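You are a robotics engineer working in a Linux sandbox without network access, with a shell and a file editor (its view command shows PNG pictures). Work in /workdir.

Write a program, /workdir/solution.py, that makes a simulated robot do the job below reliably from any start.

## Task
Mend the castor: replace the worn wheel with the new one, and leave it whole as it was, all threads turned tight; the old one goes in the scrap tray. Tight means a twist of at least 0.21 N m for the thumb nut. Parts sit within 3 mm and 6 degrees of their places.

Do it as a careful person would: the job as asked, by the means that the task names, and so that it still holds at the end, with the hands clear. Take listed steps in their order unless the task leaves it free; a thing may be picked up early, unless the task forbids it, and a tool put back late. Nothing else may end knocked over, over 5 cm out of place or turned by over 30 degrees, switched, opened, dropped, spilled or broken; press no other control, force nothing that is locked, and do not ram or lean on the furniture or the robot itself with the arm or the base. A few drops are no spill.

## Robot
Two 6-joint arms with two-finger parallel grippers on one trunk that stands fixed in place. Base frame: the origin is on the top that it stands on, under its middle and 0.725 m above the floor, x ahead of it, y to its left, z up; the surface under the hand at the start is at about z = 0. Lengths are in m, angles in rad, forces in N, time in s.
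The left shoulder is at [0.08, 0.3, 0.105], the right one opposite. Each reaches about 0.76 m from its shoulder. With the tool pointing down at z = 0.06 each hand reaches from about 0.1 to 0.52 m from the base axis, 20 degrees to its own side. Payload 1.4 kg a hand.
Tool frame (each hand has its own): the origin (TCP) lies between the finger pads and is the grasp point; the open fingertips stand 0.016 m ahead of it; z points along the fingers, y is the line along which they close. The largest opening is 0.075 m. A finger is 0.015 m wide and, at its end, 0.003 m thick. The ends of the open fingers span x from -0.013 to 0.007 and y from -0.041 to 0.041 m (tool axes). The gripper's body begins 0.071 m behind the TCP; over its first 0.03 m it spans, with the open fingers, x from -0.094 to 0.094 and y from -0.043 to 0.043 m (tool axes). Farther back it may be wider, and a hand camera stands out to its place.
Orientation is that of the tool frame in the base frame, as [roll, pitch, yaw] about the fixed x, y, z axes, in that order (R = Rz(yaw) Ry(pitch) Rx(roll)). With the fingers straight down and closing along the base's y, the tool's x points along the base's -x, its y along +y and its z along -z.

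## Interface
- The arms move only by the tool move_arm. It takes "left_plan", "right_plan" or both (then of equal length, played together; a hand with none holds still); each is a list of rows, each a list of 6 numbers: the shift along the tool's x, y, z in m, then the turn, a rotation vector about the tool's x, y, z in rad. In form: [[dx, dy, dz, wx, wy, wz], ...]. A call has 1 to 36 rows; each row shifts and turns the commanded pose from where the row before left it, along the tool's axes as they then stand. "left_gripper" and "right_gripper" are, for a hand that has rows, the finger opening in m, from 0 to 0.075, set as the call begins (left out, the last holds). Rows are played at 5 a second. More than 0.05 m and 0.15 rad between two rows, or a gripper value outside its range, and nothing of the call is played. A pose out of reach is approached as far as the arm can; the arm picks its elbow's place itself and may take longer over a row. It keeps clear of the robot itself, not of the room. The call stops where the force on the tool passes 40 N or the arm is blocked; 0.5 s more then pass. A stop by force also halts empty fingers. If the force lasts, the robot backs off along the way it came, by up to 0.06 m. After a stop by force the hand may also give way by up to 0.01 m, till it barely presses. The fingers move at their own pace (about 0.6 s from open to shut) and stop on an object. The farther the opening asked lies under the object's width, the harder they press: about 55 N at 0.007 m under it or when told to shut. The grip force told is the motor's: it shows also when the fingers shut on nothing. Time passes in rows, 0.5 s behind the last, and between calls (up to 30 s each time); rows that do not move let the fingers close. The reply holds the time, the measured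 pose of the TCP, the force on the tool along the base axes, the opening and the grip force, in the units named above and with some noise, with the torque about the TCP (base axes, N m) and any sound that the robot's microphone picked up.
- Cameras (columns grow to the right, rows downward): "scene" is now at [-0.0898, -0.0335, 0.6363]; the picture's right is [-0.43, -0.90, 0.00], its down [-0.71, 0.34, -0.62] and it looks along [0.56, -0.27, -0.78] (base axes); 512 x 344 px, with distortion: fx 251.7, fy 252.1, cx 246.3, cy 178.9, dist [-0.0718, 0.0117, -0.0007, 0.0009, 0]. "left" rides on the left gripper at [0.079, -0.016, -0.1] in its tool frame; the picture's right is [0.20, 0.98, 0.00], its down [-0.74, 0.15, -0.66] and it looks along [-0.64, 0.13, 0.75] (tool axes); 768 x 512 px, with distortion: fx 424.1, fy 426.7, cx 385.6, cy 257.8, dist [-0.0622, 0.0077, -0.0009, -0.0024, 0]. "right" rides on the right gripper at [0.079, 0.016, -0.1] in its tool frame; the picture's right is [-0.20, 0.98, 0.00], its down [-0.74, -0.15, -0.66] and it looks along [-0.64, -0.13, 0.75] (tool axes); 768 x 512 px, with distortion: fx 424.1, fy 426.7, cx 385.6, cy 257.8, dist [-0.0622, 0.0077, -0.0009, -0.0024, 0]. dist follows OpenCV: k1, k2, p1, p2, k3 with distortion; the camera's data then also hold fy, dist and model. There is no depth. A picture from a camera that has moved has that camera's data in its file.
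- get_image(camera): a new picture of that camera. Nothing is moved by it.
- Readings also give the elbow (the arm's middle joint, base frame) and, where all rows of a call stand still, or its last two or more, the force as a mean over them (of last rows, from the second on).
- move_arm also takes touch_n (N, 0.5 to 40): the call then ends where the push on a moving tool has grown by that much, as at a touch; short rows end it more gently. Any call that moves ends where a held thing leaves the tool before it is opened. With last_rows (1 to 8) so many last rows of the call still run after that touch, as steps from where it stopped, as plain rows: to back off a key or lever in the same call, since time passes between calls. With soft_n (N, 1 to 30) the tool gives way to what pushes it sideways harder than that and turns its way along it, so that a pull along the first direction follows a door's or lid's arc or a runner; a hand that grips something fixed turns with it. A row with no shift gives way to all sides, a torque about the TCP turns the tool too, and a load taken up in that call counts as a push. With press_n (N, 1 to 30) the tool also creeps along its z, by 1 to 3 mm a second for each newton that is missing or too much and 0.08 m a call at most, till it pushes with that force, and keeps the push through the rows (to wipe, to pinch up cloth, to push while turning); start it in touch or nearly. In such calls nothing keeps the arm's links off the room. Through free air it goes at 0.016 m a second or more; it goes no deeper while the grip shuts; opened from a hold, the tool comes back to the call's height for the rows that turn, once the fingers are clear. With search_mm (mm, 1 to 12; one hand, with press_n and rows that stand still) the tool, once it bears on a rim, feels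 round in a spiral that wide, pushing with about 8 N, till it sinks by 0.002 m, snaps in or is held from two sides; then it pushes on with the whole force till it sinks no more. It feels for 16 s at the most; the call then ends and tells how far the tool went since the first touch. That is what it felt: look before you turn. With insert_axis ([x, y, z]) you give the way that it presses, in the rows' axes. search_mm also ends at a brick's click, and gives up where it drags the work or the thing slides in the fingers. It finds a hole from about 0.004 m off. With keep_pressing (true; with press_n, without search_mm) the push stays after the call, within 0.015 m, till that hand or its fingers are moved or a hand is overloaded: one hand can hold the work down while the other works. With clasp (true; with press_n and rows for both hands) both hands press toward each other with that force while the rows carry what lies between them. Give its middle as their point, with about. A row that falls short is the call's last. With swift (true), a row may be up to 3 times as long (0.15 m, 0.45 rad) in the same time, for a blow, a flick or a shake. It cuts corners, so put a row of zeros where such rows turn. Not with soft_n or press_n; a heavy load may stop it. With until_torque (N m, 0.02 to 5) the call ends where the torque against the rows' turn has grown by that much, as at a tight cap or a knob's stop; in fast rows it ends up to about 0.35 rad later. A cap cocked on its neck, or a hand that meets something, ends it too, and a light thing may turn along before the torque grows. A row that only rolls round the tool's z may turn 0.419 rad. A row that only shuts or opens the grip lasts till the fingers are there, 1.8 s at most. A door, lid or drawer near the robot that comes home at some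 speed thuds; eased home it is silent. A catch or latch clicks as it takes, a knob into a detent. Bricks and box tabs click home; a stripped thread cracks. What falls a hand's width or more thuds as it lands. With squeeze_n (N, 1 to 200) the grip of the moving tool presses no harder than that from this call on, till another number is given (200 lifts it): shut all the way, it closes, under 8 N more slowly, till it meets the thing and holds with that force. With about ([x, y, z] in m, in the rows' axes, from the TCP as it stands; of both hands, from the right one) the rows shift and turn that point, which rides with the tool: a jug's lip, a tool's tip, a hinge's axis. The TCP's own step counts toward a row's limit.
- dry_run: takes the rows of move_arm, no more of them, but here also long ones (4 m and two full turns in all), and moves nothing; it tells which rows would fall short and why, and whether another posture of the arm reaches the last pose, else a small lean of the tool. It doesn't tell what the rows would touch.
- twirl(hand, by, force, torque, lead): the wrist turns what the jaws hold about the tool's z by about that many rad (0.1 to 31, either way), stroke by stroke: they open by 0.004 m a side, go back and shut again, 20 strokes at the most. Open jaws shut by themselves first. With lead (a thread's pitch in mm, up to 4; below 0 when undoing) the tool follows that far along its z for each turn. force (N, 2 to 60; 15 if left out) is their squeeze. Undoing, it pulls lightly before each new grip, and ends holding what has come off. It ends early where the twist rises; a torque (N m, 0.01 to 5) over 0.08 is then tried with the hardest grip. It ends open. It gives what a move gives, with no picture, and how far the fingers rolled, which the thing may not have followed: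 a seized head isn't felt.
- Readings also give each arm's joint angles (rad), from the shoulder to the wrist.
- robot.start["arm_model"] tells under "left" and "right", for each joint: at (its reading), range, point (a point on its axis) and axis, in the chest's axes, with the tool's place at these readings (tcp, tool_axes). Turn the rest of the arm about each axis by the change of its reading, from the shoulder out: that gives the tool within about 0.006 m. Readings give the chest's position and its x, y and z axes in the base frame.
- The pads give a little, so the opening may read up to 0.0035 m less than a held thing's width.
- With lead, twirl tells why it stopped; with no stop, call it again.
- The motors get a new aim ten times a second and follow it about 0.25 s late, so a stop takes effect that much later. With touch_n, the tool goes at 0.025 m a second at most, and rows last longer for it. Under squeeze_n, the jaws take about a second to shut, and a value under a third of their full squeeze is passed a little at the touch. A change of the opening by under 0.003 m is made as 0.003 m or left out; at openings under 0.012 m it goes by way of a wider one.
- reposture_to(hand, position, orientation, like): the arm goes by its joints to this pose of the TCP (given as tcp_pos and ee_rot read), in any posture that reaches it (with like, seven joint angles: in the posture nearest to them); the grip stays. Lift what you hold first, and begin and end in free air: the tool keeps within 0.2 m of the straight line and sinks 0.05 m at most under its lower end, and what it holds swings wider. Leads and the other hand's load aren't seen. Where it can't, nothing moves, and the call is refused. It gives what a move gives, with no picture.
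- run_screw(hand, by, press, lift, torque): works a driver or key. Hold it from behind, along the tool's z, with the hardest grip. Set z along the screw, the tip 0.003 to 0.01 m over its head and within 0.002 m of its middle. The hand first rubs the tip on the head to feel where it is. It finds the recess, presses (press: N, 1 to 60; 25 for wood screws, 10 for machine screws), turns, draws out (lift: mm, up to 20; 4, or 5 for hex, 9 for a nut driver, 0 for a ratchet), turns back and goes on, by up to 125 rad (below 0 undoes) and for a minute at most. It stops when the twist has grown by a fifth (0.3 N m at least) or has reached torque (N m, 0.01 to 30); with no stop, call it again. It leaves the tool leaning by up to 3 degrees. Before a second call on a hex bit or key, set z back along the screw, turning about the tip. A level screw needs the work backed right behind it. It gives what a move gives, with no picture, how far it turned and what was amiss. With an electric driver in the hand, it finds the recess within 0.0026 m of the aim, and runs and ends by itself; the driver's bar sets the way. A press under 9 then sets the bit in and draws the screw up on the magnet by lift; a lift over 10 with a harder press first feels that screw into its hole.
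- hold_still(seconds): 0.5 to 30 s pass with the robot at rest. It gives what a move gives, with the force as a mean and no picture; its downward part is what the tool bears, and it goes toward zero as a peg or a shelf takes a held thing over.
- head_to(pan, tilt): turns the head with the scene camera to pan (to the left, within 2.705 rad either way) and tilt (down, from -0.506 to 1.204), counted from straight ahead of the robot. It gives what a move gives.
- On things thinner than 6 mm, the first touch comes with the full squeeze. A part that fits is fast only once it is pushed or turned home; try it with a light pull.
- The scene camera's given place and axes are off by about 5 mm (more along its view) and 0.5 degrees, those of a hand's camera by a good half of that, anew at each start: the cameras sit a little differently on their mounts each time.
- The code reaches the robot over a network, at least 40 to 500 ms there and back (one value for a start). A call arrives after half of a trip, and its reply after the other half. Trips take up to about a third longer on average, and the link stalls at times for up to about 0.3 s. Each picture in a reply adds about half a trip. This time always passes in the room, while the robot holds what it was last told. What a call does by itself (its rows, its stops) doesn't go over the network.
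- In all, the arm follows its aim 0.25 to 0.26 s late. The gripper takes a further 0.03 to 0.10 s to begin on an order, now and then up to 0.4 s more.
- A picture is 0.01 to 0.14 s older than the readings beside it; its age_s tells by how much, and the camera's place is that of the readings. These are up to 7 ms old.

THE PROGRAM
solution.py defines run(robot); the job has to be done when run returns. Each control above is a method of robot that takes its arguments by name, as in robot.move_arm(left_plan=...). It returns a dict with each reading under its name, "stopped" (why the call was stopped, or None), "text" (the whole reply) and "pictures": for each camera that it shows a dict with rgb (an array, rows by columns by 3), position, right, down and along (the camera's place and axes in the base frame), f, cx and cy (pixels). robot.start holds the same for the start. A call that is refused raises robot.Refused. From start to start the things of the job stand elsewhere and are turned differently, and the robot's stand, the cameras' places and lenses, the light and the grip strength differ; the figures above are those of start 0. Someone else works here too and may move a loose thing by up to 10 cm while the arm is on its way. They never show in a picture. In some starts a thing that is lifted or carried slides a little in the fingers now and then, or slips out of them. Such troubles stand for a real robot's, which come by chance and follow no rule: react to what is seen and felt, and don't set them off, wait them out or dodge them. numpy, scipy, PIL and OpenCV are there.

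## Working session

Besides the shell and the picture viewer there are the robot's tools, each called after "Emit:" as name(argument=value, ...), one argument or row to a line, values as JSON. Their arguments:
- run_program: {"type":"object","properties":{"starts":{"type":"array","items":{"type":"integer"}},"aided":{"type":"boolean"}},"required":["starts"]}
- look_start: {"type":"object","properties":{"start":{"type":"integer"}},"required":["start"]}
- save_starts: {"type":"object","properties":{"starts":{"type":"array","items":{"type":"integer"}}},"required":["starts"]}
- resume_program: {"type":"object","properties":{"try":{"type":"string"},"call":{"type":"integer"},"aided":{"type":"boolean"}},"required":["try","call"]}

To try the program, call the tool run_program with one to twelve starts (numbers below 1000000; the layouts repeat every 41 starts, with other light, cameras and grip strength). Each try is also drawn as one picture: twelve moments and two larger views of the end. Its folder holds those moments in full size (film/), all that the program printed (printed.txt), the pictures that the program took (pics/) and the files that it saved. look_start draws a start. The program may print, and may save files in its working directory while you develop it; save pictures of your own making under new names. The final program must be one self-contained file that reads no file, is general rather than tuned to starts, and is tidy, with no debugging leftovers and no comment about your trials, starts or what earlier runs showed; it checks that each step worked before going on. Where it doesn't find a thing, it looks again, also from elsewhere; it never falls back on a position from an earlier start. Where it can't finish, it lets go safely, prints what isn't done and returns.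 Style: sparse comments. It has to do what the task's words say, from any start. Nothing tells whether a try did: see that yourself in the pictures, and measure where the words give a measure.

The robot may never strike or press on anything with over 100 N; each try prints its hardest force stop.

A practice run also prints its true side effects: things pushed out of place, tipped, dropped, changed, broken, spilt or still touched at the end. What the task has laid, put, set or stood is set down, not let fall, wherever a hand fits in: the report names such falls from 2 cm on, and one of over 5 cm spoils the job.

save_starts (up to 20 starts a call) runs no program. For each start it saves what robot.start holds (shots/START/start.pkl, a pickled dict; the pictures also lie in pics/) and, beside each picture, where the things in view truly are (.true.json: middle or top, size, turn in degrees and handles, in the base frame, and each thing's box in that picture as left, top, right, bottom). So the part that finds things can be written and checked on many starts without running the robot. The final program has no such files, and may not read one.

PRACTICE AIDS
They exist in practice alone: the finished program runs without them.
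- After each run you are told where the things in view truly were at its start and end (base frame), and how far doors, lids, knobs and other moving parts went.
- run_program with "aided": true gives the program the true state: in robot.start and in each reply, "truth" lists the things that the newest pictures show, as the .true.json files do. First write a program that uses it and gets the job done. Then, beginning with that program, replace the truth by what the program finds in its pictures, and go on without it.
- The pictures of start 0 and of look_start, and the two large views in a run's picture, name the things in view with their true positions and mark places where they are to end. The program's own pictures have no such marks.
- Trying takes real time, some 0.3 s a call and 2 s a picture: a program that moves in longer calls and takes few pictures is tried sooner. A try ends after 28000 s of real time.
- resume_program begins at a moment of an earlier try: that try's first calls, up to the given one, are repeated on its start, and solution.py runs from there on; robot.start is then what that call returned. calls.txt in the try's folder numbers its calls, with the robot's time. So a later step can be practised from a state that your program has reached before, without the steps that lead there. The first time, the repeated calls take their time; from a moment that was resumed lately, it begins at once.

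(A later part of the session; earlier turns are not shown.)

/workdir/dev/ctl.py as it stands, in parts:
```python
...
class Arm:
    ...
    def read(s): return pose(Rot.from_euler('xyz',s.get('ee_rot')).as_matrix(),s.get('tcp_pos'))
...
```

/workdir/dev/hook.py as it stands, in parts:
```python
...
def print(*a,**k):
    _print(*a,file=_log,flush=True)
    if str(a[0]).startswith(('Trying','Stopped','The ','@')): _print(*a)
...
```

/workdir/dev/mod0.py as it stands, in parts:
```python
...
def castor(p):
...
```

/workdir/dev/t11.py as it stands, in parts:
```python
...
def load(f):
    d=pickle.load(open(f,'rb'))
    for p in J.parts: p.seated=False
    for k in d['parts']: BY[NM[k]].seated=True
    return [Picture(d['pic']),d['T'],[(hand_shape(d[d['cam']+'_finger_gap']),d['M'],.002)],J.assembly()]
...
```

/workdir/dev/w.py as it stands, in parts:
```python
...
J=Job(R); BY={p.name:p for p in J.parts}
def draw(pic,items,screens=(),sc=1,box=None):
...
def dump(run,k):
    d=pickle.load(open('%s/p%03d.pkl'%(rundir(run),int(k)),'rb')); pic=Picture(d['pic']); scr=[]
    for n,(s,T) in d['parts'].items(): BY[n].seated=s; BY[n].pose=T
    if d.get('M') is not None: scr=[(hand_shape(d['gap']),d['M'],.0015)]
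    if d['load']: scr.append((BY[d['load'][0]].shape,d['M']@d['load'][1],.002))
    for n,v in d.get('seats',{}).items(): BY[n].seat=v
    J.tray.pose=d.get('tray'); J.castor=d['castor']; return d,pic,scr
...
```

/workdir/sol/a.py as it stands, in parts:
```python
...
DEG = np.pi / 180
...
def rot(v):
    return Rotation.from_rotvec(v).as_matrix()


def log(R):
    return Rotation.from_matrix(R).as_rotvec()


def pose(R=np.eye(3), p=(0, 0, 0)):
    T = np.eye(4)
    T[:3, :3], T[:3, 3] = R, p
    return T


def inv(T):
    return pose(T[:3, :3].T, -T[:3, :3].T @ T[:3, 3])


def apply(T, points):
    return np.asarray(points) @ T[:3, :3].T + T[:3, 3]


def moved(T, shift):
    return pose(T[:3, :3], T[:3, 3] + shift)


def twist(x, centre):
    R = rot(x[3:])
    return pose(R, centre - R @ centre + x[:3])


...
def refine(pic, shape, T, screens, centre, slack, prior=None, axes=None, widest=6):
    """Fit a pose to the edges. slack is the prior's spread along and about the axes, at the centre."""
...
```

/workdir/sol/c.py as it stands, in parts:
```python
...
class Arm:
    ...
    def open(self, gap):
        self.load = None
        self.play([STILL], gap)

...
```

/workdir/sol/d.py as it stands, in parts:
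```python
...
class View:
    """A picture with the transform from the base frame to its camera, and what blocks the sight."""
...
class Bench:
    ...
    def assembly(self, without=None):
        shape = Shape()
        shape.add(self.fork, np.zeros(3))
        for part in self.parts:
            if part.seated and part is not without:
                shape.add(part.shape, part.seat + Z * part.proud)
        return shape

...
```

View /workdir/pics/m.png

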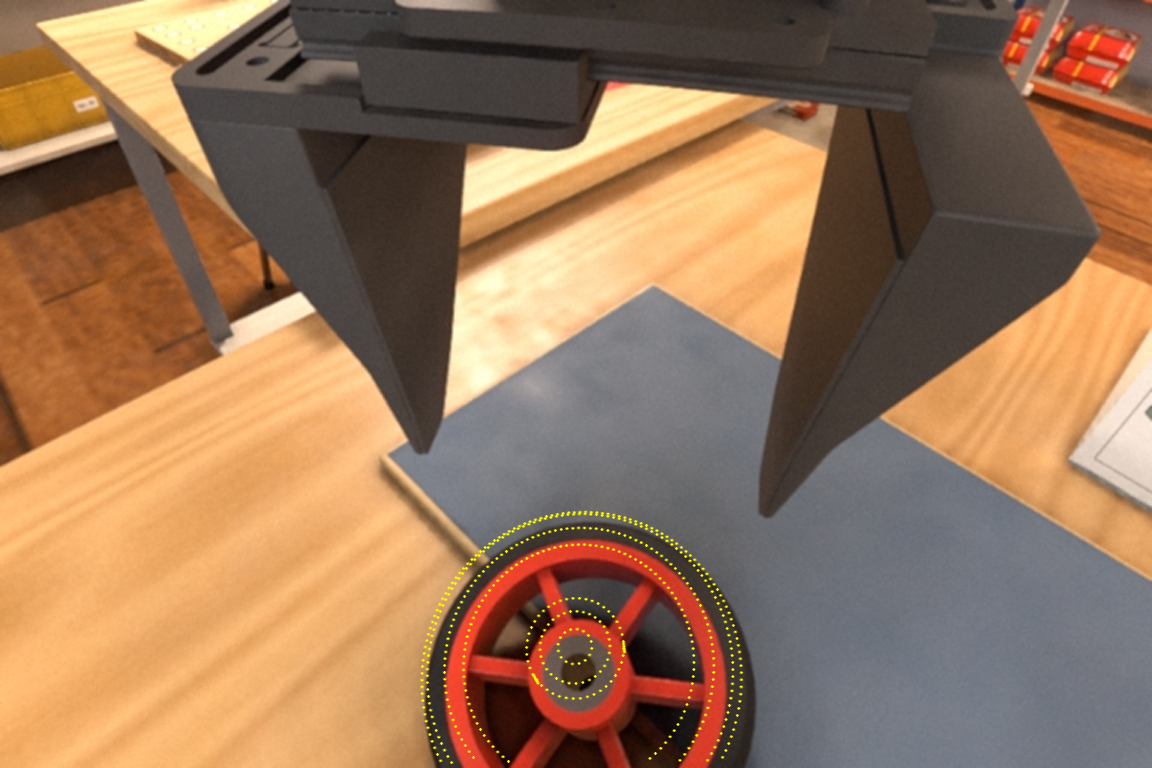

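```bash
cd /workdir && cat > dev/t21.py <<'E'
import sys
sys.argv=['x']
exec(open('/workdir/dev/w.py').read().split("if __name__")[0])
np.set_printoptions(suppress=True,linewidth=200,precision=3)
d,pic,scr=dump('32_103',3)
v=View(pic,d['T'],scr); w=J.new
P=pose(rot(-Y*14*DEG),J.castor[:3,3]+[-.0979,.2939,.002])
ims=[]
for zs in (.003,.03):
  Q=P
  for k in range(3):
    f=refine(pic,w.shape,v.T@Q,scr,w.middle,[.02,.02,zs,.15,.15,.2],v.T@P,v.T[:3,:3],6); Q=inv(v.T)@f.pose
    print('  ref %.2f/%d'%(f.score,f.hits),(Q[:3,3]-J.castor[:3,3])*1e3,np.degrees(Q[:2,2]))
  ims.append(draw(pic,[(w.shape,f.pose)],scr,3,(260,320,520,512)))
for z in (0.004,0.008,0.012,0.016):
    eye=inv(v.T)[:3,3]; m=apply(P,w.middle); Q=moved(P,(eye-m)*z/(eye-m)[2])
    f=refine(pic,w.shape,v.T@Q,scr,w.middle,[.02,.02,.003,.15,.15,.2],v.T@Q,v.T[:3,:3],6); Q=inv(v.T)@f.pose
    print(z,'  ref %.2f/%d'%(f.score,f.hits),(Q[:3,3]-J.castor[:3,3])*1e3,np.degrees(Q[:2,2]))
cv2.imwrite('/workdir/pics/m.png',np.hstack(ims))
E
python3 dev/t21.py
```

```text
  ref 0.73/333 [-98.78  293.048   5.095] [-14.03   -0.633]
  ref 0.73/333 [-98.778 293.043   5.082] [-14.026  -0.63 ]
  ref 0.73/333 [-98.772 293.046   5.073] [-14.035  -0.629]
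  ref 0.43/197 [-98.499 293.29    4.251] [-14.094  -0.638]
  ref 0.41/189 [-98.185 293.607   3.068] [-14.065  -0.693]
  ref 0.39/178 [-98.074 293.701   2.605] [-14.06   -0.664]
0.004   ref 0.76/346 [-99.218 292.644   6.504] [-13.931  -0.589]
0.008   ref 0.61/277 [-100.87   292.518    9.984] [-12.949  -1.455]
0.012   ref 0.47/211 [-100.592  289.151   13.801] [-14.129   1.883]
0.016   ref 0.45/202 [-102.969  287.819   18.059] [-12.463   1.588]
```

View /workdir/pics/m.png

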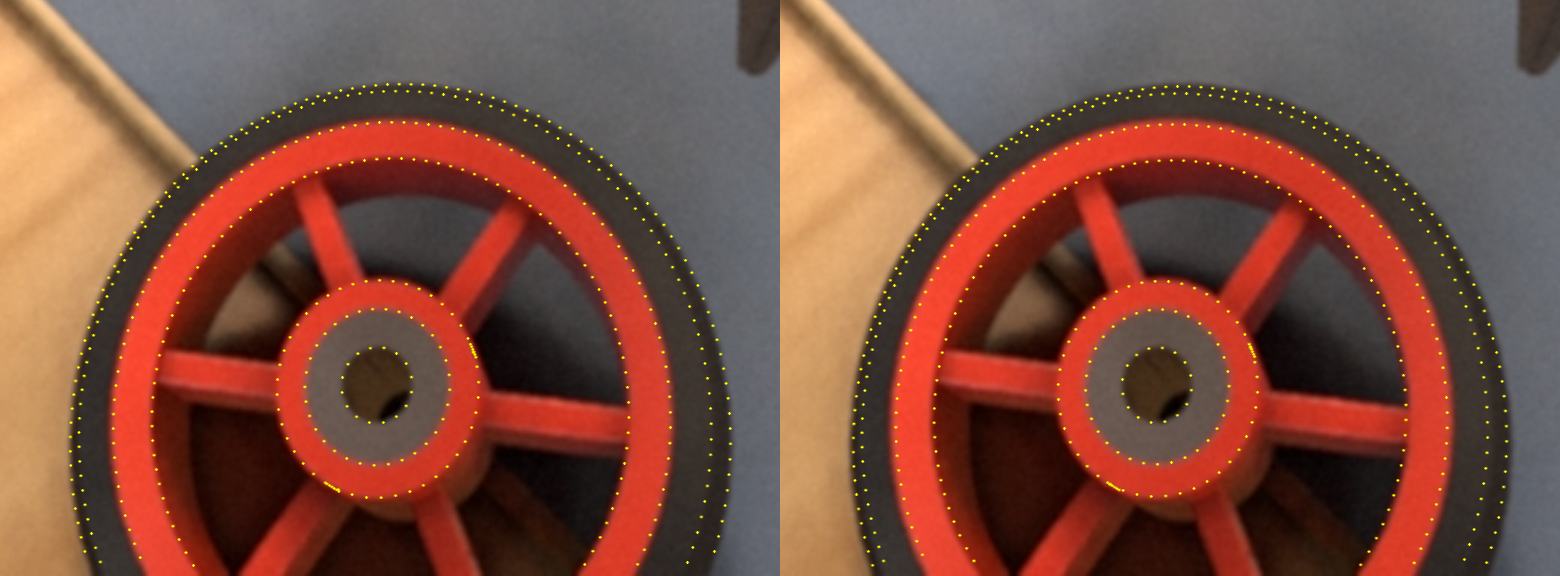

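```bash
cd /workdir && for s in 47 104 105 113 65 99; do echo == $s; grep -n -B1 -E "NOT FOUND|GRIP|Trying|RECOVER" runs/032_start$s/log.txt | cut -c1-190 | head -36; done
```

```text
== 47
6-L3 l t51 sc 0.75/33 inn [0. 0. 0.] 0.0 tcp [-43.2 448.9 181. ]
7:  loc   new wheel NOT FOUND
8:  search   new wheel NOT FOUND
--
183-  loc   side plate 0.72/81 at [-145.2   -1.9   -0.2] tilt [0.4 1.1] hd -96.6
184:   GRIP gap 0.0418
== 104
121-L43 l t556 sc 0.92/43 inn [ 0.2 -1.1 -0.6] 0.6 tcp [-20.1 355.6  79.9]
122:  loc   new wheel NOT FOUND
123:  search   new wheel NOT FOUND
124-L44 l t570 sc 0.91/63 inn [-0.4  0.3  0.1] 0.6 tcp [-47.1 347.5 178.5]
125:  loc   new wheel NOT FOUND
== 105
113-L42 r t517 sc 0.80/38 inn [0. 0. 0.] 0.0 tcp [   5.3 -348.    82.3]
114:  loc   worn wheel NOT FOUND
--
186-  lower True -> [-1.9  2.1 99.2] F [ 3.8 -3.7  0.9]
187:Trying again: the new wheel does not go on.
188:RECOVER new wheel
--
280-L68 r t863 sc 0.95/27 inn [0. 0. 0.] 0.0 tcp [-196.1 -102.6   37.8]
281:  loc   side plate NOT FOUND
--
294-  loc   side plate 0.77/84 at [-162.5 -157.7   -0.9] tilt [-0.1 -0.1] hd 136.4
295:   GRIP gap 0.038
== 113
120-L43 l t501 sc 0.12/4 inn [0. 0. 0.] 0.0 tcp [-31.8 475.7  80.3]
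121:  loc   new wheel NOT FOUND
--
183-  lower True -> [-1.   0.2 95.7] F [ 1.  -2.6  0.4]
184:Trying again: the new wheel does not go on.
185:RECOVER new wheel
--
227-L61 r t738 sc 0.82/130 inn [-0.8  0.1  0.3] 0.2 tcp [ 13.1 116.2  51.4]
228:  loc   spacer NOT FOUND
== 65
58-L24 r t393 sc 0.76/521 inn [-0.3  0.7  0.3] 0.1 tcp [ -0.4 -87.7 129.1] | rear nut 0.66/58 off [ 0.3  0.  17.7] at [ -0.6 -87.9 111.4] tilt [0.5 0.3]
59:Trying again: the rear nut slipped out of the fingers.
60:RECOVER rear nut
--
67-L26 r t403 sc 0.74/625 inn [0.  0.7 0.4] 0.2 tcp [-28.3 -99.7 179.3]
68:  loc   rear nut NOT FOUND
69:  search   rear nut NOT FOUND
70-L27 r t406 sc 0.72/468 inn [ 0.2 -0.6  0.1] 0.1 tcp [   2.7 -147.1  180.3]
71:  loc   rear nut NOT FOUND
== 99
266-  lift None -> [-129.1  -79.7   18.5] F [ 0.7 -0.5 -2.2]
267:Trying again: the cap slipped out of the fingers.
268:RECOVER cap
```

```bash
cd /workdir && sed -n 52,84p runs/032_start65/log.txt | cut -c1-190; echo; sed -n 258,282p runs/032_start99/log.txt | cut -c1-190; echo; sed -n 100,135p runs/032_start105/log.txt | cut -c1-190
```

```text
L21 r t272 sc 0.74/575 inn [-0.1  0.4  0.4] 0.1 tcp [ -1.7 -88.  129.5]
PARK [88.5 79.5  8.6] yaw 60.0
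PLAN rear nut right lean 0.0 at [ -0.5 -88.  111.2] yaw 0.0
L22 r t387 sc 0.75/607 inn [ 0.7 -0.3  0.2] 0.1 tcp [ -0.8 -88.6 151.9]
L23 r t389 sc 0.74/582 inn [ 0.1 -0.2 -0.3] 0.1 tcp [ -2.3 -88.6 134.7]
  picked gap 28.7 off [ 0.3  0.5 17.6]
L24 r t393 sc 0.76/521 inn [-0.3  0.7  0.3] 0.1 tcp [ -0.4 -87.7 129.1] | rear nut 0.66/58 off [ 0.3  0.  17.7] at [ -0.6 -87.9 111.4] tilt [0.5 0.3]
Trying again: the rear nut slipped out of the fingers.
RECOVER rear nut
SAVED r25 395.9
     truth thumb nut [  0. -88. 118.] 60.0 0
     truth thumb nut [-145.   60.    7.] -102.0 0
  lift None -> [  1.2 -87.3 177.5] F [-0.1  0.3 -1.3]
L25 r t400 sc 0.76/573 inn [-0.1  0.4  0.3] 0.1 tcp [ -2.2 -88.3 179.6]
  proud rear nut None 0.21/23
L26 r t403 sc 0.74/625 inn [0.  0.7 0.4] 0.2 tcp [-28.3 -99.7 179.3]
  loc   rear nut NOT FOUND
  search   rear nut NOT FOUND
L27 r t406 sc 0.72/468 inn [ 0.2 -0.6  0.1] 0.1 tcp [   2.7 -147.1  180.3]
  loc   rear nut NOT FOUND
  search   rear nut 0.70/61 at [ 87.9 -84.6   9.9] tilt [0.6 0.3] hd 90.0
L28 r t409 sc 0.78/350 inn [-0.1 -0.2  0. ] 0.1 tcp [ 45.5 -96.3 180. ]
  loc   rear nut 0.76/87 at [ 87.8 -84.2  10. ] tilt [0.6 0.2] hd 90.0
     truth thumb nut [ 89. -83.  16.] 22.0 0
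     truth thumb nut [-145.   60.    7.] -102.0 0
     truth thumb nut [ 89. -83.  16.] 22.0 0
     truth thumb nut [-145.   60.    7.] -102.0 0
STEP 3 remove side plate t409 real 477 cpu 46
SAVED s3 408.7
PARK [88.6 99.5  8.6] yaw 60.0
PLAN side plate right lean 3.0 at [ -0.3 -44.   94. ] yaw 58.2
L29 r t414 sc 0.75/384 inn [ 0.4 -0.8 -0.3] 0.1 tcp [  2.  -46.9 131. ]
L30 r t416 sc 0.72/350 inn [ 0.5 -0.1  0.1] 0.1 tcp [  1.2 -46.6 117.5]

L84 r t1103 sc 0.71/172 inn [ 0.1 -1.  -0.6] 0.1 tcp [-123.8  -82.7   46.2]
  loc   cap 0.91/42 at [-128.8  -79.    -0.6] tilt [0.  0.5] hd -5.9
L85 r t1106 sc 0.69/88 inn [ 0.5 -0.8 -0.4] 0.2 tcp [-126.3  -83.2   24.2]
  loc   cap 0.79/36 at [-128.8  -77.8   -1.7] tilt [-0.4  0.4] hd -5.8
L86 r t1109 sc 0.62/69 inn [0.3 0.3 0.8] 0.1 tcp [-127.8  -80.6   17.4]
  loc   cap 0.89/41 at [-128.9  -77.9    0. ] tilt [-0.1  0.1] hd -5.7
  picked gap 16.7 off [ 0.  -1.  17.7]
L87 r t1114 sc 0.65/72 inn [-0.5 -0.2 -0.5] 0.2 tcp [-128.9  -81.6   16.8] | cap 0.91/21 off [ 0.4 -0.2 17.9] at [-130.   -78.8   -0.8] tilt [0.  0.1]
  lift None -> [-129.1  -79.7   18.5] F [ 0.7 -0.5 -2.2]
Trying again: the cap slipped out of the fingers.
RECOVER cap
SAVED r88 1118.2
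     truth yellow axle cap [-129.  -82.    8.] -142.0 0
  lift None -> [-126.2  -81.9  182.6] F [ 0.4 -1.  -2.3]
L88 r t1125 sc 0.77/519 inn [-0.8  1.3  0.6] 0.3 tcp [-10.   -6.8 180. ]
  proud cap None 0.23/6
L89 r t1128 sc 0.74/572 inn [-0.6 -0.2  0.1] 0.3 tcp [-145.6 -102.4  180.3]
  loc   cap 0.91/43 at [-123.3  -78.2   -2.1] tilt [-0.4  0.1] hd 3.7
     truth yellow axle cap [-124.  -80.    8.] -143.0 0
PLAN cap right lean 12.0 at [-123.3  -78.2   -2.1] yaw -60.0
L90 r t1134 sc 0.69/104 inn [1.7 1.2 4. ] 0.6 tcp [-124.7  -76.4   47. ]
  loc   cap 0.90/42 at [-120.6  -77.2    3.6] tilt [-0.2 -0.3] hd 1.1
L91 r t1137 sc 0.50/59 inn [1.6 0.6 0.9] 0.3 tcp [-122.3  -76.1   29.2]
  loc   cap 0.78/36 at [-119.7  -76.6    3.2] tilt [-0.1  0.1] hd 7.1
L92 r t1139 sc 0.27/25 inn [0. 0. 0.] 0.0 tcp [-122.9  -76.7   21.8]

STEP 5 scrap worn wheel t464 real 532 cpu 57
SAVED s5 464.5
L37 r t472 sc 0.86/88 inn [1.3 1.  0.5] 0.4 tcp [ -36.9 -337.   178.5]
  loc   scrap tray 0.84/88 at [   9.4 -349.    17.5] tilt [0.4 0.2] hd -179.8
PLAN worn wheel right lean 18.0 at [ 0.  0. 37.] yaw 0.0
L38 r t478 sc 0.82/456 inn [-0.7 -0.8 -0.2] 0.5 tcp [ -3.7  -3.6 108.8]
L39 r t480 sc 0.79/412 inn [ 0.3 -0.6  0.5] 0.2 tcp [-2.7 -3.7 93.1]
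  picked gap 35.5 off [10.9 -0.8 48.2]
L40 r t484 sc 0.70/93 inn [-0.2  0.  -0.1] 0.0 tcp [-3.3 -3.1 86.2] | worn wheel 0.82/314 off [10.8 -1.  48. ] at [-0.1 -0.1 37.2] tilt [-0.3  0.6]
  lift None -> [ -1.7  -0.2 138.4] F [-1.7 -3.6 -4.7]
L41 r t497 sc 0.95/23 inn [0. 0. 0.] 0.0 tcp [   2.  -347.1  104.7] | worn wheel 0.87/332 off [10.8 -0.9 48. ] at [   6.1 -347.9   55.7] tilt [ 0.5 -0.1]
  lower False -> [   9.2 -348.5   10.6] F [-0.1 -1.  10.4]
  lift None -> [   5.3 -348.    82.3] F [ 0.6 -0.3 -1.1]
L42 r t517 sc 0.80/38 inn [0. 0. 0.] 0.0 tcp [   5.3 -348.    82.3]
  loc   worn wheel NOT FOUND
  search   worn wheel 0.87/367 at [   8.9 -349.3   11.3] tilt [0.7 0.5] hd 86.2
     truth new wheel [-54. 406.  31.] -124.0 0
     truth worn wheel [   9. -349.   35.] -153.0 0
STEP 6 fit new wheel t517 real 582 cpu 64
SAVED s6 517.0
PLAN new wheel left lean 18.0 at [-60.5 401.5  10.1] yaw 60.0
L43 l t528 sc 0.53/20 inn [0. 0. 0.] 0.0 tcp [-59.8 396.7  82.7]
  loc   new wheel 0.75/307 at [-55.9 402.    8.1] tilt [ 0.4 -0.7] hd 100.4
L44 l t530 sc 0.51/17 inn [0. 0. 0.] 0.0 tcp [-56.  397.3  62.8]
  loc   new wheel 0.76/301 at [-55.4 402.4   7.7] tilt [ 0.4 -0.7] hd 104.1
L45 l t533 sc 0.52/17 inn [0. 0. 0.] 0.0 tcp [-55.6 398.   56. ]
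  loc   new wheel 0.78/301 at [-55.5 402.5   7.7] tilt [ 0.5 -0.8] hd 107.9
  picked gap 34.4 off [11.4  0.6 46.6]
L46 l t538 sc 0.97/13 inn [0. 0. 0.] 0.0 tcp [-54.6 398.2  55.5] | new wheel 0.79/297 off [11.2  0.2 47.5] at [-55.1 402.9   7. ] tilt [ 0.6 -0.8]
  lift None -> [-55.5 402.4  25.9] F [-0.7 -0.8 -3.1]
L47 l t547 sc 0.67/76 inn [-3.6 -0.4 -0.8] 0.5 tcp [ -9.4   4.5 187.2] | new wheel 0.84/315 off [11.1  0.2 47.6] at [ -7.6   2.1 138.4] tilt [ 1.1 -0.7]
  lower True -> [ -0.5   0.  130.7] F [ 0.6 -2.  -0.4]
L48 l t551 sc 0.54/70 inn [-1.5  0.5  0.6] 0.1 tcp [ -4.3   3.3 180. ] | new wheel 0.84/314 off [11.2  0.2 47.5] at [ -2.1   0.6 131.3] tilt [ 0.6 -0.4]
  lower False -> [ -0.3   0.3 128.4] F [ 1.1 -3.  11. ]
  lift None -> [ -0.2   0.9 140.2] F [-3.2  3.7 -4.7]
  lower True -> [  0.1  -1.6 134.7] F [-1.4  2.6 -1. ]
```

```bash
cd /workdir && for d in runs/029_start* runs/032_start*; do python3 - $d <<'E'
import sys,re
d=sys.argv[1]
try: L=open(d+'/log.txt').read().split('\n')
except: sys.exit()
i=[k for k,l in enumerate(L) if l.startswith('STEP 6')]; j=[k for k,l in enumerate(L) if l.startswith('STEP 7')]
if i and j:
    S=L[i[0]:j[0]]
    print(d[5:],[re.sub(r' at .*','',l[15:]) for l in S if l.startswith('PLAN')],'taps',sum('lower False' in l for l in S)-1,[ (l.split()[0],l.split()[4]) for l in S if '| new wheel' in l][1:5])
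E
done; python3 dev/w.py 32_105 2 1 - 1 47 48 32_113:47 32_113:48
```

```text
032_start100 ['left lean 18.0'] taps 1 [('L47', '0.79/87'), ('L48', '0.78/100')]
032_start101 ['right lean 15.0'] taps 0 [('L47', '0.91/84'), ('L48', '0.89/90')]
032_start102 ['left lean 18.0'] taps 1 [('L47', '0.79/111'), ('L48', '0.77/116')]
032_start104 ['left lean 9.0', 'left lean 9.0'] taps 4 [('L50', '0.58/63'), ('L51', '0.57/68')]
032_start105 ['left lean 18.0', 'left lean 18.0'] taps 23 [('L47', '0.67/76'), ('L48', '0.54/70'), ('L49', '0.41/62'), ('L50', '0.77/128')]
032_start106 ['right lean 12.0'] taps 0 [('L47', '0.79/91'), ('L48', '0.80/102')]
032_start113 ['left lean 27.0', 'left lean 27.0', 'right lean 12.0'] taps 16 [('L48', '0.72/58'), ('L49', '0.71/60'), ('L50', '0.77/79'), ('L51', '0.69/74')]
032_start47 ['left lean 12.0'] taps 1 [('L49', '0.75/114'), ('L50', '0.76/121')]
032_start65 ['right lean 12.0'] taps 0 [('L49', '0.89/101'), ('L50', '0.86/98')]
032_start79 ['left lean 18.0'] taps 1 [('L47', '0.81/53'), ('L48', '0.80/52')]
032_start99 ['left lean 18.0'] taps 1 [('L47', '0.81/85'), ('L48', '0.78/82')]
```

View /workdir/pics/m.png

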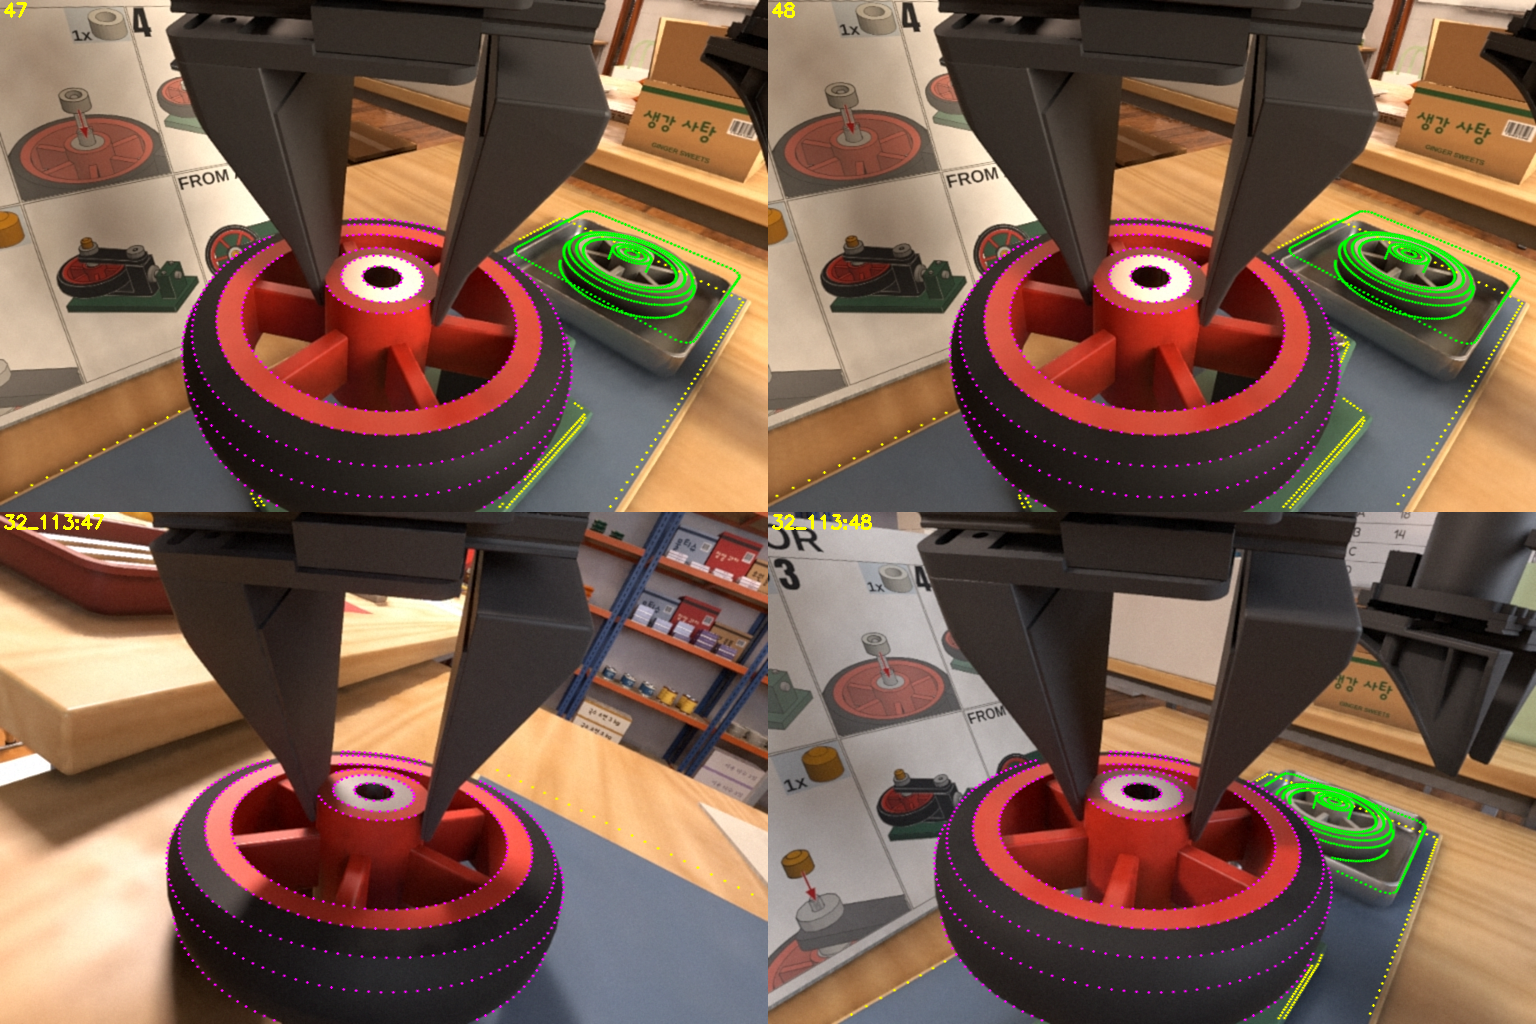

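```bash
cd /workdir && python3 - <<'E'
import json,glob,pickle,numpy as np
rows={}
for s in list(range(44))+[82,83]:
    T={}
    for f in glob.glob('shots/%d/pics/*.true.json'%s):
        j=json.load(open(f)); j=j if isinstance(j,list) else j.get('things',j)
        for t in j:
            if 'centre' in t: T[t['name']]=t
    b=T.get('repair board'); f=T.get('castor fork in its holder'); tr=T.get('scrap tray'); w=T.get('new wheel')
    ax=np.array([f['centre'][0],f['centre'][1]+.063,0])
    r=lambda t: None if t is None else (np.round((np.array(t['centre'])-ax)*1e3).astype(int).tolist())
    print(s,np.round(ax[:2],3),'board',r(b),b and b['size'],b and b['yaw'],'tray',r(tr),tr and tr['size'],'wheel',r(w),w and w['tilt'],f['yaw'],f['size'])
E
for s in 105 113; do python3 - $s <<'E'
import pickle,sys
d=pickle.load(open('/workdir/runs/032_start%s/p000.pkl'%sys.argv[1],'rb'))
for t in d['truth']:
    if 'board' in t['name'] or 'fork' in t['name']: print({k:v for k,v in t.items() if k in('name','centre','yaw','tilt','size')})
print(d['castor'][:3])
E
done
```

```text
0 [ 0.3   -0.115] board [20, 0, 5] [0.92, 0.23, 0.009] -90.0 tray [10, -335, 23] [0.17, 0.17, 0.028] wheel [8, 157, 31] 0 -90.0 [0.205, 0.1, 0.119]
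1 [0.25  0.035] board [20, 0, 5] [0.92, 0.23, 0.009] -90.0 tray [10, -335, 23] [0.17, 0.17, 0.028] wheel [-15, 353, 31] 0 -90.0 [0.205, 0.1, 0.119]
2 [ 0.3   -0.115] board [20, 0, 5] [0.92, 0.23, 0.009] -90.0 tray [10, -335, 23] [0.17, 0.17, 0.028] wheel [-38, 155, 31] 0 -90.0 [0.205, 0.1, 0.119]
3 [ 0.3   -0.015] board [20, 0, 5] [0.92, 0.23, 0.009] -90.0 tray [10, -335, 23] [0.17, 0.17, 0.028] wheel [-43, 396, 31] 0 -90.0 [0.205, 0.1, 0.119]
4 [ 0.25  -0.015] board [20, 0, 5] [0.92, 0.23, 0.009] -90.0 tray [10, -335, 23] [0.17, 0.17, 0.028] wheel [-36, 386, 31] 0 -90.0 [0.205, 0.1, 0.119]
5 [0.3   0.085] board [20, 0, 5] [0.92, 0.23, 0.009] -90.0 tray [10, -335, 23] [0.17, 0.17, 0.028] wheel [2, 428, 31] 0 -90.0 [0.205, 0.1, 0.119]
6 [0.3   0.085] board [20, 0, 5] [0.92, 0.23, 0.009] -90.0 tray [10, -335, 23] [0.17, 0.17, 0.028] wheel [-17, 476, 28] 13 -90.0 [0.205, 0.1, 0.119]
7 [0.3   0.085] board [20, 0, 5] [0.92, 0.23, 0.009] -90.0 tray [10, -335, 23] [0.17, 0.17, 0.028] wheel [-58, 298, 31] 0 -90.0 [0.205, 0.1, 0.119]
8 [ 0.3   -0.115] board [20, 0, 5] [0.92, 0.23, 0.009] -90.0 tray [10, -335, 23] [0.17, 0.17, 0.028] wheel [6, 188, 31] 0 -90.0 [0.205, 0.1, 0.119]
9 [0.3   0.085] board [20, 0, 5] [0.92, 0.23, 0.009] -90.0 tray [10, -335, 23] [0.17, 0.17, 0.028] wheel [-68, 291, 31] 0 -90.0 [0.205, 0.1, 0.119]
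10 [ 0.3   -0.015] board [20, 0, 5] [0.92, 0.23, 0.009] -90.0 tray [10, -335, 23] [0.17, 0.17, 0.028] wheel [-77, 217, 31] 0 -90.0 [0.205, 0.1, 0.119]
11 [0.3   0.085] board [20, 0, 5] [0.92, 0.23, 0.009] -90.0 tray [10, -335, 23] [0.17, 0.17, 0.028] wheel [-91, 364, 31] 0 -90.0 [0.205, 0.1, 0.119]
12 [ 0.3   -0.015] board [20, 0, 5] [0.92, 0.23, 0.009] -90.0 tray [10, -335, 23] [0.17, 0.17, 0.028] wheel [-51, 417, 31] 0 -90.0 [0.205, 0.1, 0.119]
13 [ 0.3   -0.115] board [20, 0, 5] [0.92, 0.23, 0.009] -90.0 tray [10, -335, 23] [0.17, 0.17, 0.028] wheel [-55, 162, 31] 0 -90.0 [0.205, 0.1, 0.119]
14 [0.25  0.035] board [20, 0, 5] [0.92, 0.23, 0.009] -90.0 tray [10, -335, 23] [0.17, 0.17, 0.028] wheel [-52, 413, 31] 0 -90.0 [0.205, 0.1, 0.119]
15 [0.3   0.085] board [20, 0, 5] [0.92, 0.23, 0.009] -90.0 tray [10, -335, 23] [0.17, 0.17, 0.028] wheel [-91, 366, 31] 0 -90.0 [0.205, 0.1, 0.119]
16 [ 0.3   -0.015] board [20, 0, 5] [0.92, 0.23, 0.009] -90.0 tray [10, -335, 23] [0.17, 0.17, 0.028] wheel [-57, 379, 31] 0 -90.0 [0.205, 0.1, 0.119]
17 [ 0.3   -0.065] board [20, 0, 5] [0.92, 0.23, 0.009] -90.0 tray [10, -335, 23] [0.17, 0.17, 0.028] wheel [5, 437, 31] 0 -90.0 [0.205, 0.1, 0.119]
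18 [ 0.3   -0.015] board [20, 0, 5] [0.92, 0.23, 0.009] -90.0 tray [10, -335, 23] [0.17, 0.17, 0.028] wheel [-69, 473, 28] 14 -90.0 [0.205, 0.1, 0.119]
19 [ 0.3   -0.115] board [20, 0, 5] [0.92, 0.23, 0.009] -90.0 tray [10, -335, 23] [0.17, 0.17, 0.028] wheel [-70, 159, 31] 0 -90.0 [0.205, 0.1, 0.119]
20 [ 0.3   -0.015] board [20, 0, 5] [0.92, 0.23, 0.009] -90.0 tray [10, -335, 23] [0.17, 0.17, 0.028] wheel [-37, 403, 31] 0 -90.0 [0.205, 0.1, 0.119]
21 [0.3   0.085] board [20, 0, 5] [0.92, 0.23, 0.009] -90.0 tray [10, -335, 23] [0.17, 0.17, 0.028] wheel [-104, 295, 29] 15 -90.0 [0.205, 0.1, 0.119]
22 [0.25  0.035] board [20, 0, 5] [0.92, 0.23, 0.009] -90.0 tray [10, -335, 23] [0.17, 0.17, 0.028] wheel [-18, 362, 31] 0 -90.0 [0.205, 0.1, 0.119]
23 [ 0.3   -0.015] board [20, 0, 5] [0.92, 0.23, 0.009] -90.0 tray [10, -335, 23] [0.17, 0.17, 0.028] wheel [-54, 406, 31] 0 -90.0 [0.205, 0.1, 0.119]
24 [ 0.3   -0.115] board [20, 0, 5] [0.92, 0.23, 0.009] -90.0 tray [10, -335, 23] [0.17, 0.17, 0.028] wheel [-37, 146, 31] 0 -90.0 [0.205, 0.1, 0.119]
25 [ 0.3   -0.115] board [20, 0, 5] [0.92, 0.23, 0.009] -90.0 tray [10, -335, 23] [0.17, 0.17, 0.028] wheel [-79, 156, 31] 0 -90.0 [0.205, 0.1, 0.119]
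26 [0.3   0.085] board [20, 0, 5] [0.92, 0.23, 0.009] -90.0 tray [10, -335, 23] [0.17, 0.17, 0.028] wheel [-43, 335, 31] 0 -90.0 [0.205, 0.1, 0.119]
27 [0.3   0.085] board [20, 0, 5] [0.92, 0.23, 0.009] -90.0 tray [10, -335, 23] [0.17, 0.17, 0.028] wheel [-64, 340, 31] 0 -90.0 [0.205, 0.1, 0.119]
28 [0.3   0.085] board [20, 0, 5] [0.92, 0.23, 0.009] -90.0 tray [10, -335, 23] [0.17, 0.17, 0.028] wheel [-19, 266, 31] 0 -90.0 [0.205, 0.1, 0.119]
29 [ 0.3   -0.015] board [20, 0, 5] [0.92, 0.23, 0.009] -90.0 tray [10, -335, 23] [0.17, 0.17, 0.028] wheel [-27, 452, 31] 0 -90.0 [0.205, 0.1, 0.119]
30 [ 0.3   -0.015] board [20, 0, 5] [0.92, 0.23, 0.009] -90.0 tray [10, -335, 23] [0.17, 0.17, 0.028] wheel [-75, 365, 31] 0 -90.0 [0.205, 0.1, 0.119]
31 [ 0.3   -0.115] board [20, 0, 5] [0.92, 0.23, 0.009] -90.0 tray [10, -335, 23] [0.17, 0.17, 0.028] wheel [-20, 473, 28] 14 -90.0 [0.205, 0.1, 0.119]
32 [ 0.3   -0.115] board [20, 0, 5] [0.92, 0.23, 0.009] -90.0 tray [10, -335, 23] [0.17, 0.17, 0.028] wheel [6, 157, 31] 0 -90.0 [0.205, 0.1, 0.119]
33 [0.3   0.085] board [20, 0, 5] [0.92, 0.23, 0.009] -90.0 tray [10, -335, 23] [0.17, 0.17, 0.028] wheel [-22, 330, 31] 0 -90.0 [0.205, 0.1, 0.119]
34 [ 0.25  -0.065] board [20, 0, 5] [0.92, 0.23, 0.009] -90.0 tray [10, -335, 23] [0.17, 0.17, 0.028] wheel [2, 434, 31] 0 -90.0 [0.205, 0.1, 0.119]
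35 [ 0.3   -0.115] board [20, 0, 5] [0.92, 0.23, 0.009] -90.0 tray [10, -335, 23] [0.17, 0.17, 0.028] wheel [-87, 281, 31] 0 -90.0 [0.205, 0.1, 0.119]
36 [ 0.3   -0.015] board [20, 0, 5] [0.92, 0.23, 0.009] -90.0 tray [10, -335, 23] [0.17, 0.17, 0.028] wheel [-60, 448, 31] 0 -90.0 [0.205, 0.1, 0.119]
37 [0.3   0.035] board [20, 0, 5] [0.92, 0.23, 0.009] -90.0 tray [10, -335, 23] [0.17, 0.17, 0.028] wheel [-47, 340, 31] 0 -90.0 [0.205, 0.1, 0.119]
38 [ 0.25  -0.065] board [20, 0, 5] [0.92, 0.23, 0.009] -90.0 tray [10, -335, 23] [0.17, 0.17, 0.028] wheel [-46, 408, 31] 0 -90.0 [0.205, 0.1, 0.119]
39 [ 0.3   -0.115] board [20, 0, 5] [0.92, 0.23, 0.009] -90.0 tray [10, -335, 23] [0.17, 0.17, 0.028] wheel [-25, 191, 31] 0 -90.0 [0.205, 0.1, 0.119]
40 [0.3   0.085] board [20, 0, 5] [0.92, 0.23, 0.009] -90.0 tray [10, -335, 23] [0.17, 0.17, 0.028] wheel [-29, 430, 31] 0 -90.0 [0.205, 0.1, 0.119]
41 [ 0.3   -0.115] board [20, 0, 5] [0.92, 0.23, 0.009] -90.0 tray [10, -335, 23] [0.17, 0.17, 0.028] wheel [8, 157, 31] 0 -90.0 [0.205, 0.1, 0.119]
42 [0.25  0.035] board [20, 0, 5] [0.92, 0.23, 0.009] -90.0 tray [10, -335, 23] [0.17, 0.17, 0.028] wheel [-15, 353, 31] 0 -90.0 [0.205, 0.1, 0.119]
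43 [ 0.3   -0.115] board [20, 0, 5] [0.92, 0.23, 0.009] -90.0 tray [10, -335, 23] [0.17, 0.17, 0.028] wheel [-38, 155, 31] 0 -90.0 [0.205, 0.1, 0.119]
82 [ 0.3   -0.115] board [20, 0, 5] [0.92, 0.23, 0.009] -90.0 tray [10, -335, 23] [0.17, 0.17, 0.028] wheel [8, 157, 31] 0 -90.0 [0.205, 0.1, 0.119]
83 [0.25  0.035] board [20, 0, 5] [0.92, 0.23, 0.009] -90.0 tray [10, -335, 23] [0.17, 0.17, 0.028] wheel [-15, 353, 31] 0 -90.0 [0.205, 0.1, 0.119]
{'name': 'castor fork in its holder', 'centre': [0.3, -0.078, 0.068], 'size': [0.205, 0.1, 0.119], 'yaw': -90.0, 'tilt': 0}
{'name': 'repair board', 'centre': [0.32, -0.015, 0.005], 'size': [0.92, 0.23, 0.009], 'yaw': -90.0, 'tilt': 0}
[[ 0.99998248 -0.00592016  0.          0.30530399]
 [ 0.00592016  0.99998248  0.         -0.00736957]
 [ 0.          0.          1.          0.        ]]
{'name': 'castor fork in its holder', 'centre': [0.3, -0.178, 0.068], 'size': [0.205, 0.1, 0.119], 'yaw': -90.0, 'tilt': 0}
{'name': 'repair board', 'centre': [0.32, -0.115, 0.005], 'size': [0.92, 0.23, 0.009], 'yaw': -90.0, 'tilt': 0}
[[ 0.99996968 -0.00778704  0.          0.29995918]
 [ 0.00778704  0.99996968  0.         -0.11036263]
 [ 0.          0.          1.          0.        ]]
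```

```bash
cd /workdir && cat > dev/t22.py <<'E'
import sys
A=sys.argv[1:]; sys.argv=['x']
exec(open('/workdir/dev/w.py').read().split("if __name__")[0])
np.set_printoptions(suppress=True,linewidth=200,precision=1)
ims=[]
for a in A:
    d,pic,scr=dump(*a.split(':'))
    T=d['T']@d['castor']; shape=J.assembly(); centre=np.array([0,-.04,.08])
    fits=[refine(pic,shape,T,scr,centre,[.004]*3+[.015]*3)]
    rng=np.random.default_rng(0); tcp=d['M'][:3,3]
    for k in range(150):
        S=twist(np.r_[rng.normal(0,.004,3),rng.normal(0,.02,3)],tcp)@T
        fits.append(refine(pic,shape,S,scr,centre,[.01]*3+[.05]*3))
    fits=[fits[0]]+sorted(fits,key=lambda f:-f.hits)[:3]
    for f in fits:
        H=inv(f.pose)@d['M']; H0=inv(T)@d['M']; off=d['load'][1] if d['load'] else np.eye(4)
        print(a,'%.2f/%d'%(f.score,f.hits),(H@off)[:3,3]*1e3,np.degrees(log(H[:3,:3]@H0[:3,:3].T)))
    ims.append(draw(pic,[(shape,fits[1].pose)],scr,1))
if len(ims)%2: ims.append(ims[0]*0)
cv2.imwrite('/workdir/pics/m.png',np.vstack([np.hstack(ims[k:k+2]) for k in range(0,len(ims),2)]))
E
python3 dev/t22.py 32_105:47 32_105:48 32_113:48 32_113:49 32_104:50 32_104:51; grep -n -A45 "^L49" runs/032_start113/log.txt | grep "lower False"; grep -n -A25 "^L51" runs/032_start104/log.txt | grep "lower False"
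```

```text
32_105:47 0.56/64 [-10.8   1.4 137.6] [ 0.4 -1.1  0.4]
32_105:47 0.74/88 [ -3.9   3.  135.4] [-0.3  0.1 -0.2]
32_105:47 0.76/87 [ -4.8   2.5 136.8] [ 0.  -0.3 -0.2]
32_105:47 0.76/87 [ -4.8   2.5 136.8] [-0.  -0.3 -0.2]
32_105:48 0.54/69 [ -2.8   2.6 132.7] [ 0.1 -0.5  0.3]
32_105:48 0.78/102 [  2.6   1.1 128.5] [-0.5 -0.  -0.3]
32_105:48 0.77/102 [  2.6   1.1 128.5] [-0.5 -0.  -0.3]
32_105:48 0.77/102 [  2.7   1.4 128.8] [-0.5  0.  -0.3]
32_113:48 0.70/55 [ -4.2   3.  138. ] [-0.5 -0.3 -0.1]
32_113:48 0.77/66 [ -2.9   9.8 138.3] [ 0.3  0.1 -0.2]
32_113:48 0.77/65 [ -3.   10.3 138.2] [ 0.3  0.1 -0.2]
32_113:48 0.77/65 [ -2.9   9.8 138.2] [ 0.3  0.1 -0.2]
32_113:49 0.71/60 [ -0.    0.2 126.5] [-0.2 -0.3 -0.1]
32_113:49 0.75/68 [  1.    3.9 127. ] [ 0.3  0.2 -0.1]
32_113:49 0.73/67 [  0.7   7.  126.5] [ 0.3  0.  -0.2]
32_113:49 0.74/67 [  0.7   5.8 126.4] [ 0.3 -0.  -0.2]
32_104:50 0.55/63 [  1.6  -0.4 138.3] [ 0.   1.1 -0.4]
32_104:50 0.72/87 [ -3.4  18.4 138.4] [ 0.1  0.6 -0.5]
32_104:50 0.60/79 [ -0.9  13.2 133.4] [-0.1  0.1 -0.5]
32_104:50 0.59/79 [ -0.4  16.3 136.5] [ 0.   0.2 -0.5]
32_104:51 0.56/66 [  1.3  -1.5 129.4] [ 0.1  1.  -0.4]
32_104:51 0.70/90 [ -3.6  14.5 129.4] [ 0.3  0.5 -0.5]
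32_104:51 0.70/85 [ -3.9   5.7 128.5] [ 0.7  0.4 -0.5]
32_104:51 0.69/85 [ -4.9   4.7 127.7] [ 0.7  0.  -0.5]
139-  lower False -> [-0.5  0.2 93. ] F [ 1.3 -4.2  9. ]
142-  lower False -> [-0.9  0.  93. ] F [ 0.5 -2.9  8.5]
145-  lower False -> [ 0.3 -0.5 93. ] F [ 0.6 -1.   8.7]
148-  lower False -> [ 1.2 -0.9 92.4] F [-0.2 -4.5  8.9]
152-  lower False -> [ 1.3 -0.9 92.8] F [ 1.  -4.3  9.7]
156-  lower False -> [ 1.1 -0.2 91.7] F [-0.5 -1.9  9.8]
159-  lower False -> [ 0.7  0.  91.5] F [-0.1 -2.  10.9]
162-  lower False -> [ 0.1  0.4 91.6] F [ 0.5 -2.6 10.7]
165-  lower False -> [-0.4  0.1 92. ] F [ 2.1 -1.8 10.6]
168-  lower False -> [-0.5 -0.2 91.5] F [-0.2 -1.6 11.4]
172-  lower False -> [-1.   0.1 92.2] F [ 0.8 -0.1 10.9]
175-  lower False -> [ 1.   1.3 92. ] F [-0.4  0.3  9.9]
178-  lower False -> [-1.  -0.2 92.4] F [ 0.3  1.  11.5]
181-  lower False -> [-1.4 -0.1 91.8] F [-0.5  1.8 13.1]
144-  lower False -> [  0.2   0.3 125.1] F [ 1.  -0.1 12.6]
148-  lower False -> [ -2.3  -1.6 124.4] F [ 0.6  0.  17.9]
152-  lower False -> [  1.5  -2.1 125.2] F [ 2.3 -1.9 11.5]
155-  lower False -> [ -2.4   1.9 125.7] F [ 1.4 -2.6  8.5]
162-  lower False -> [ 3.6  0.5 34.8] F [ 2.  -2.  11.1]
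```

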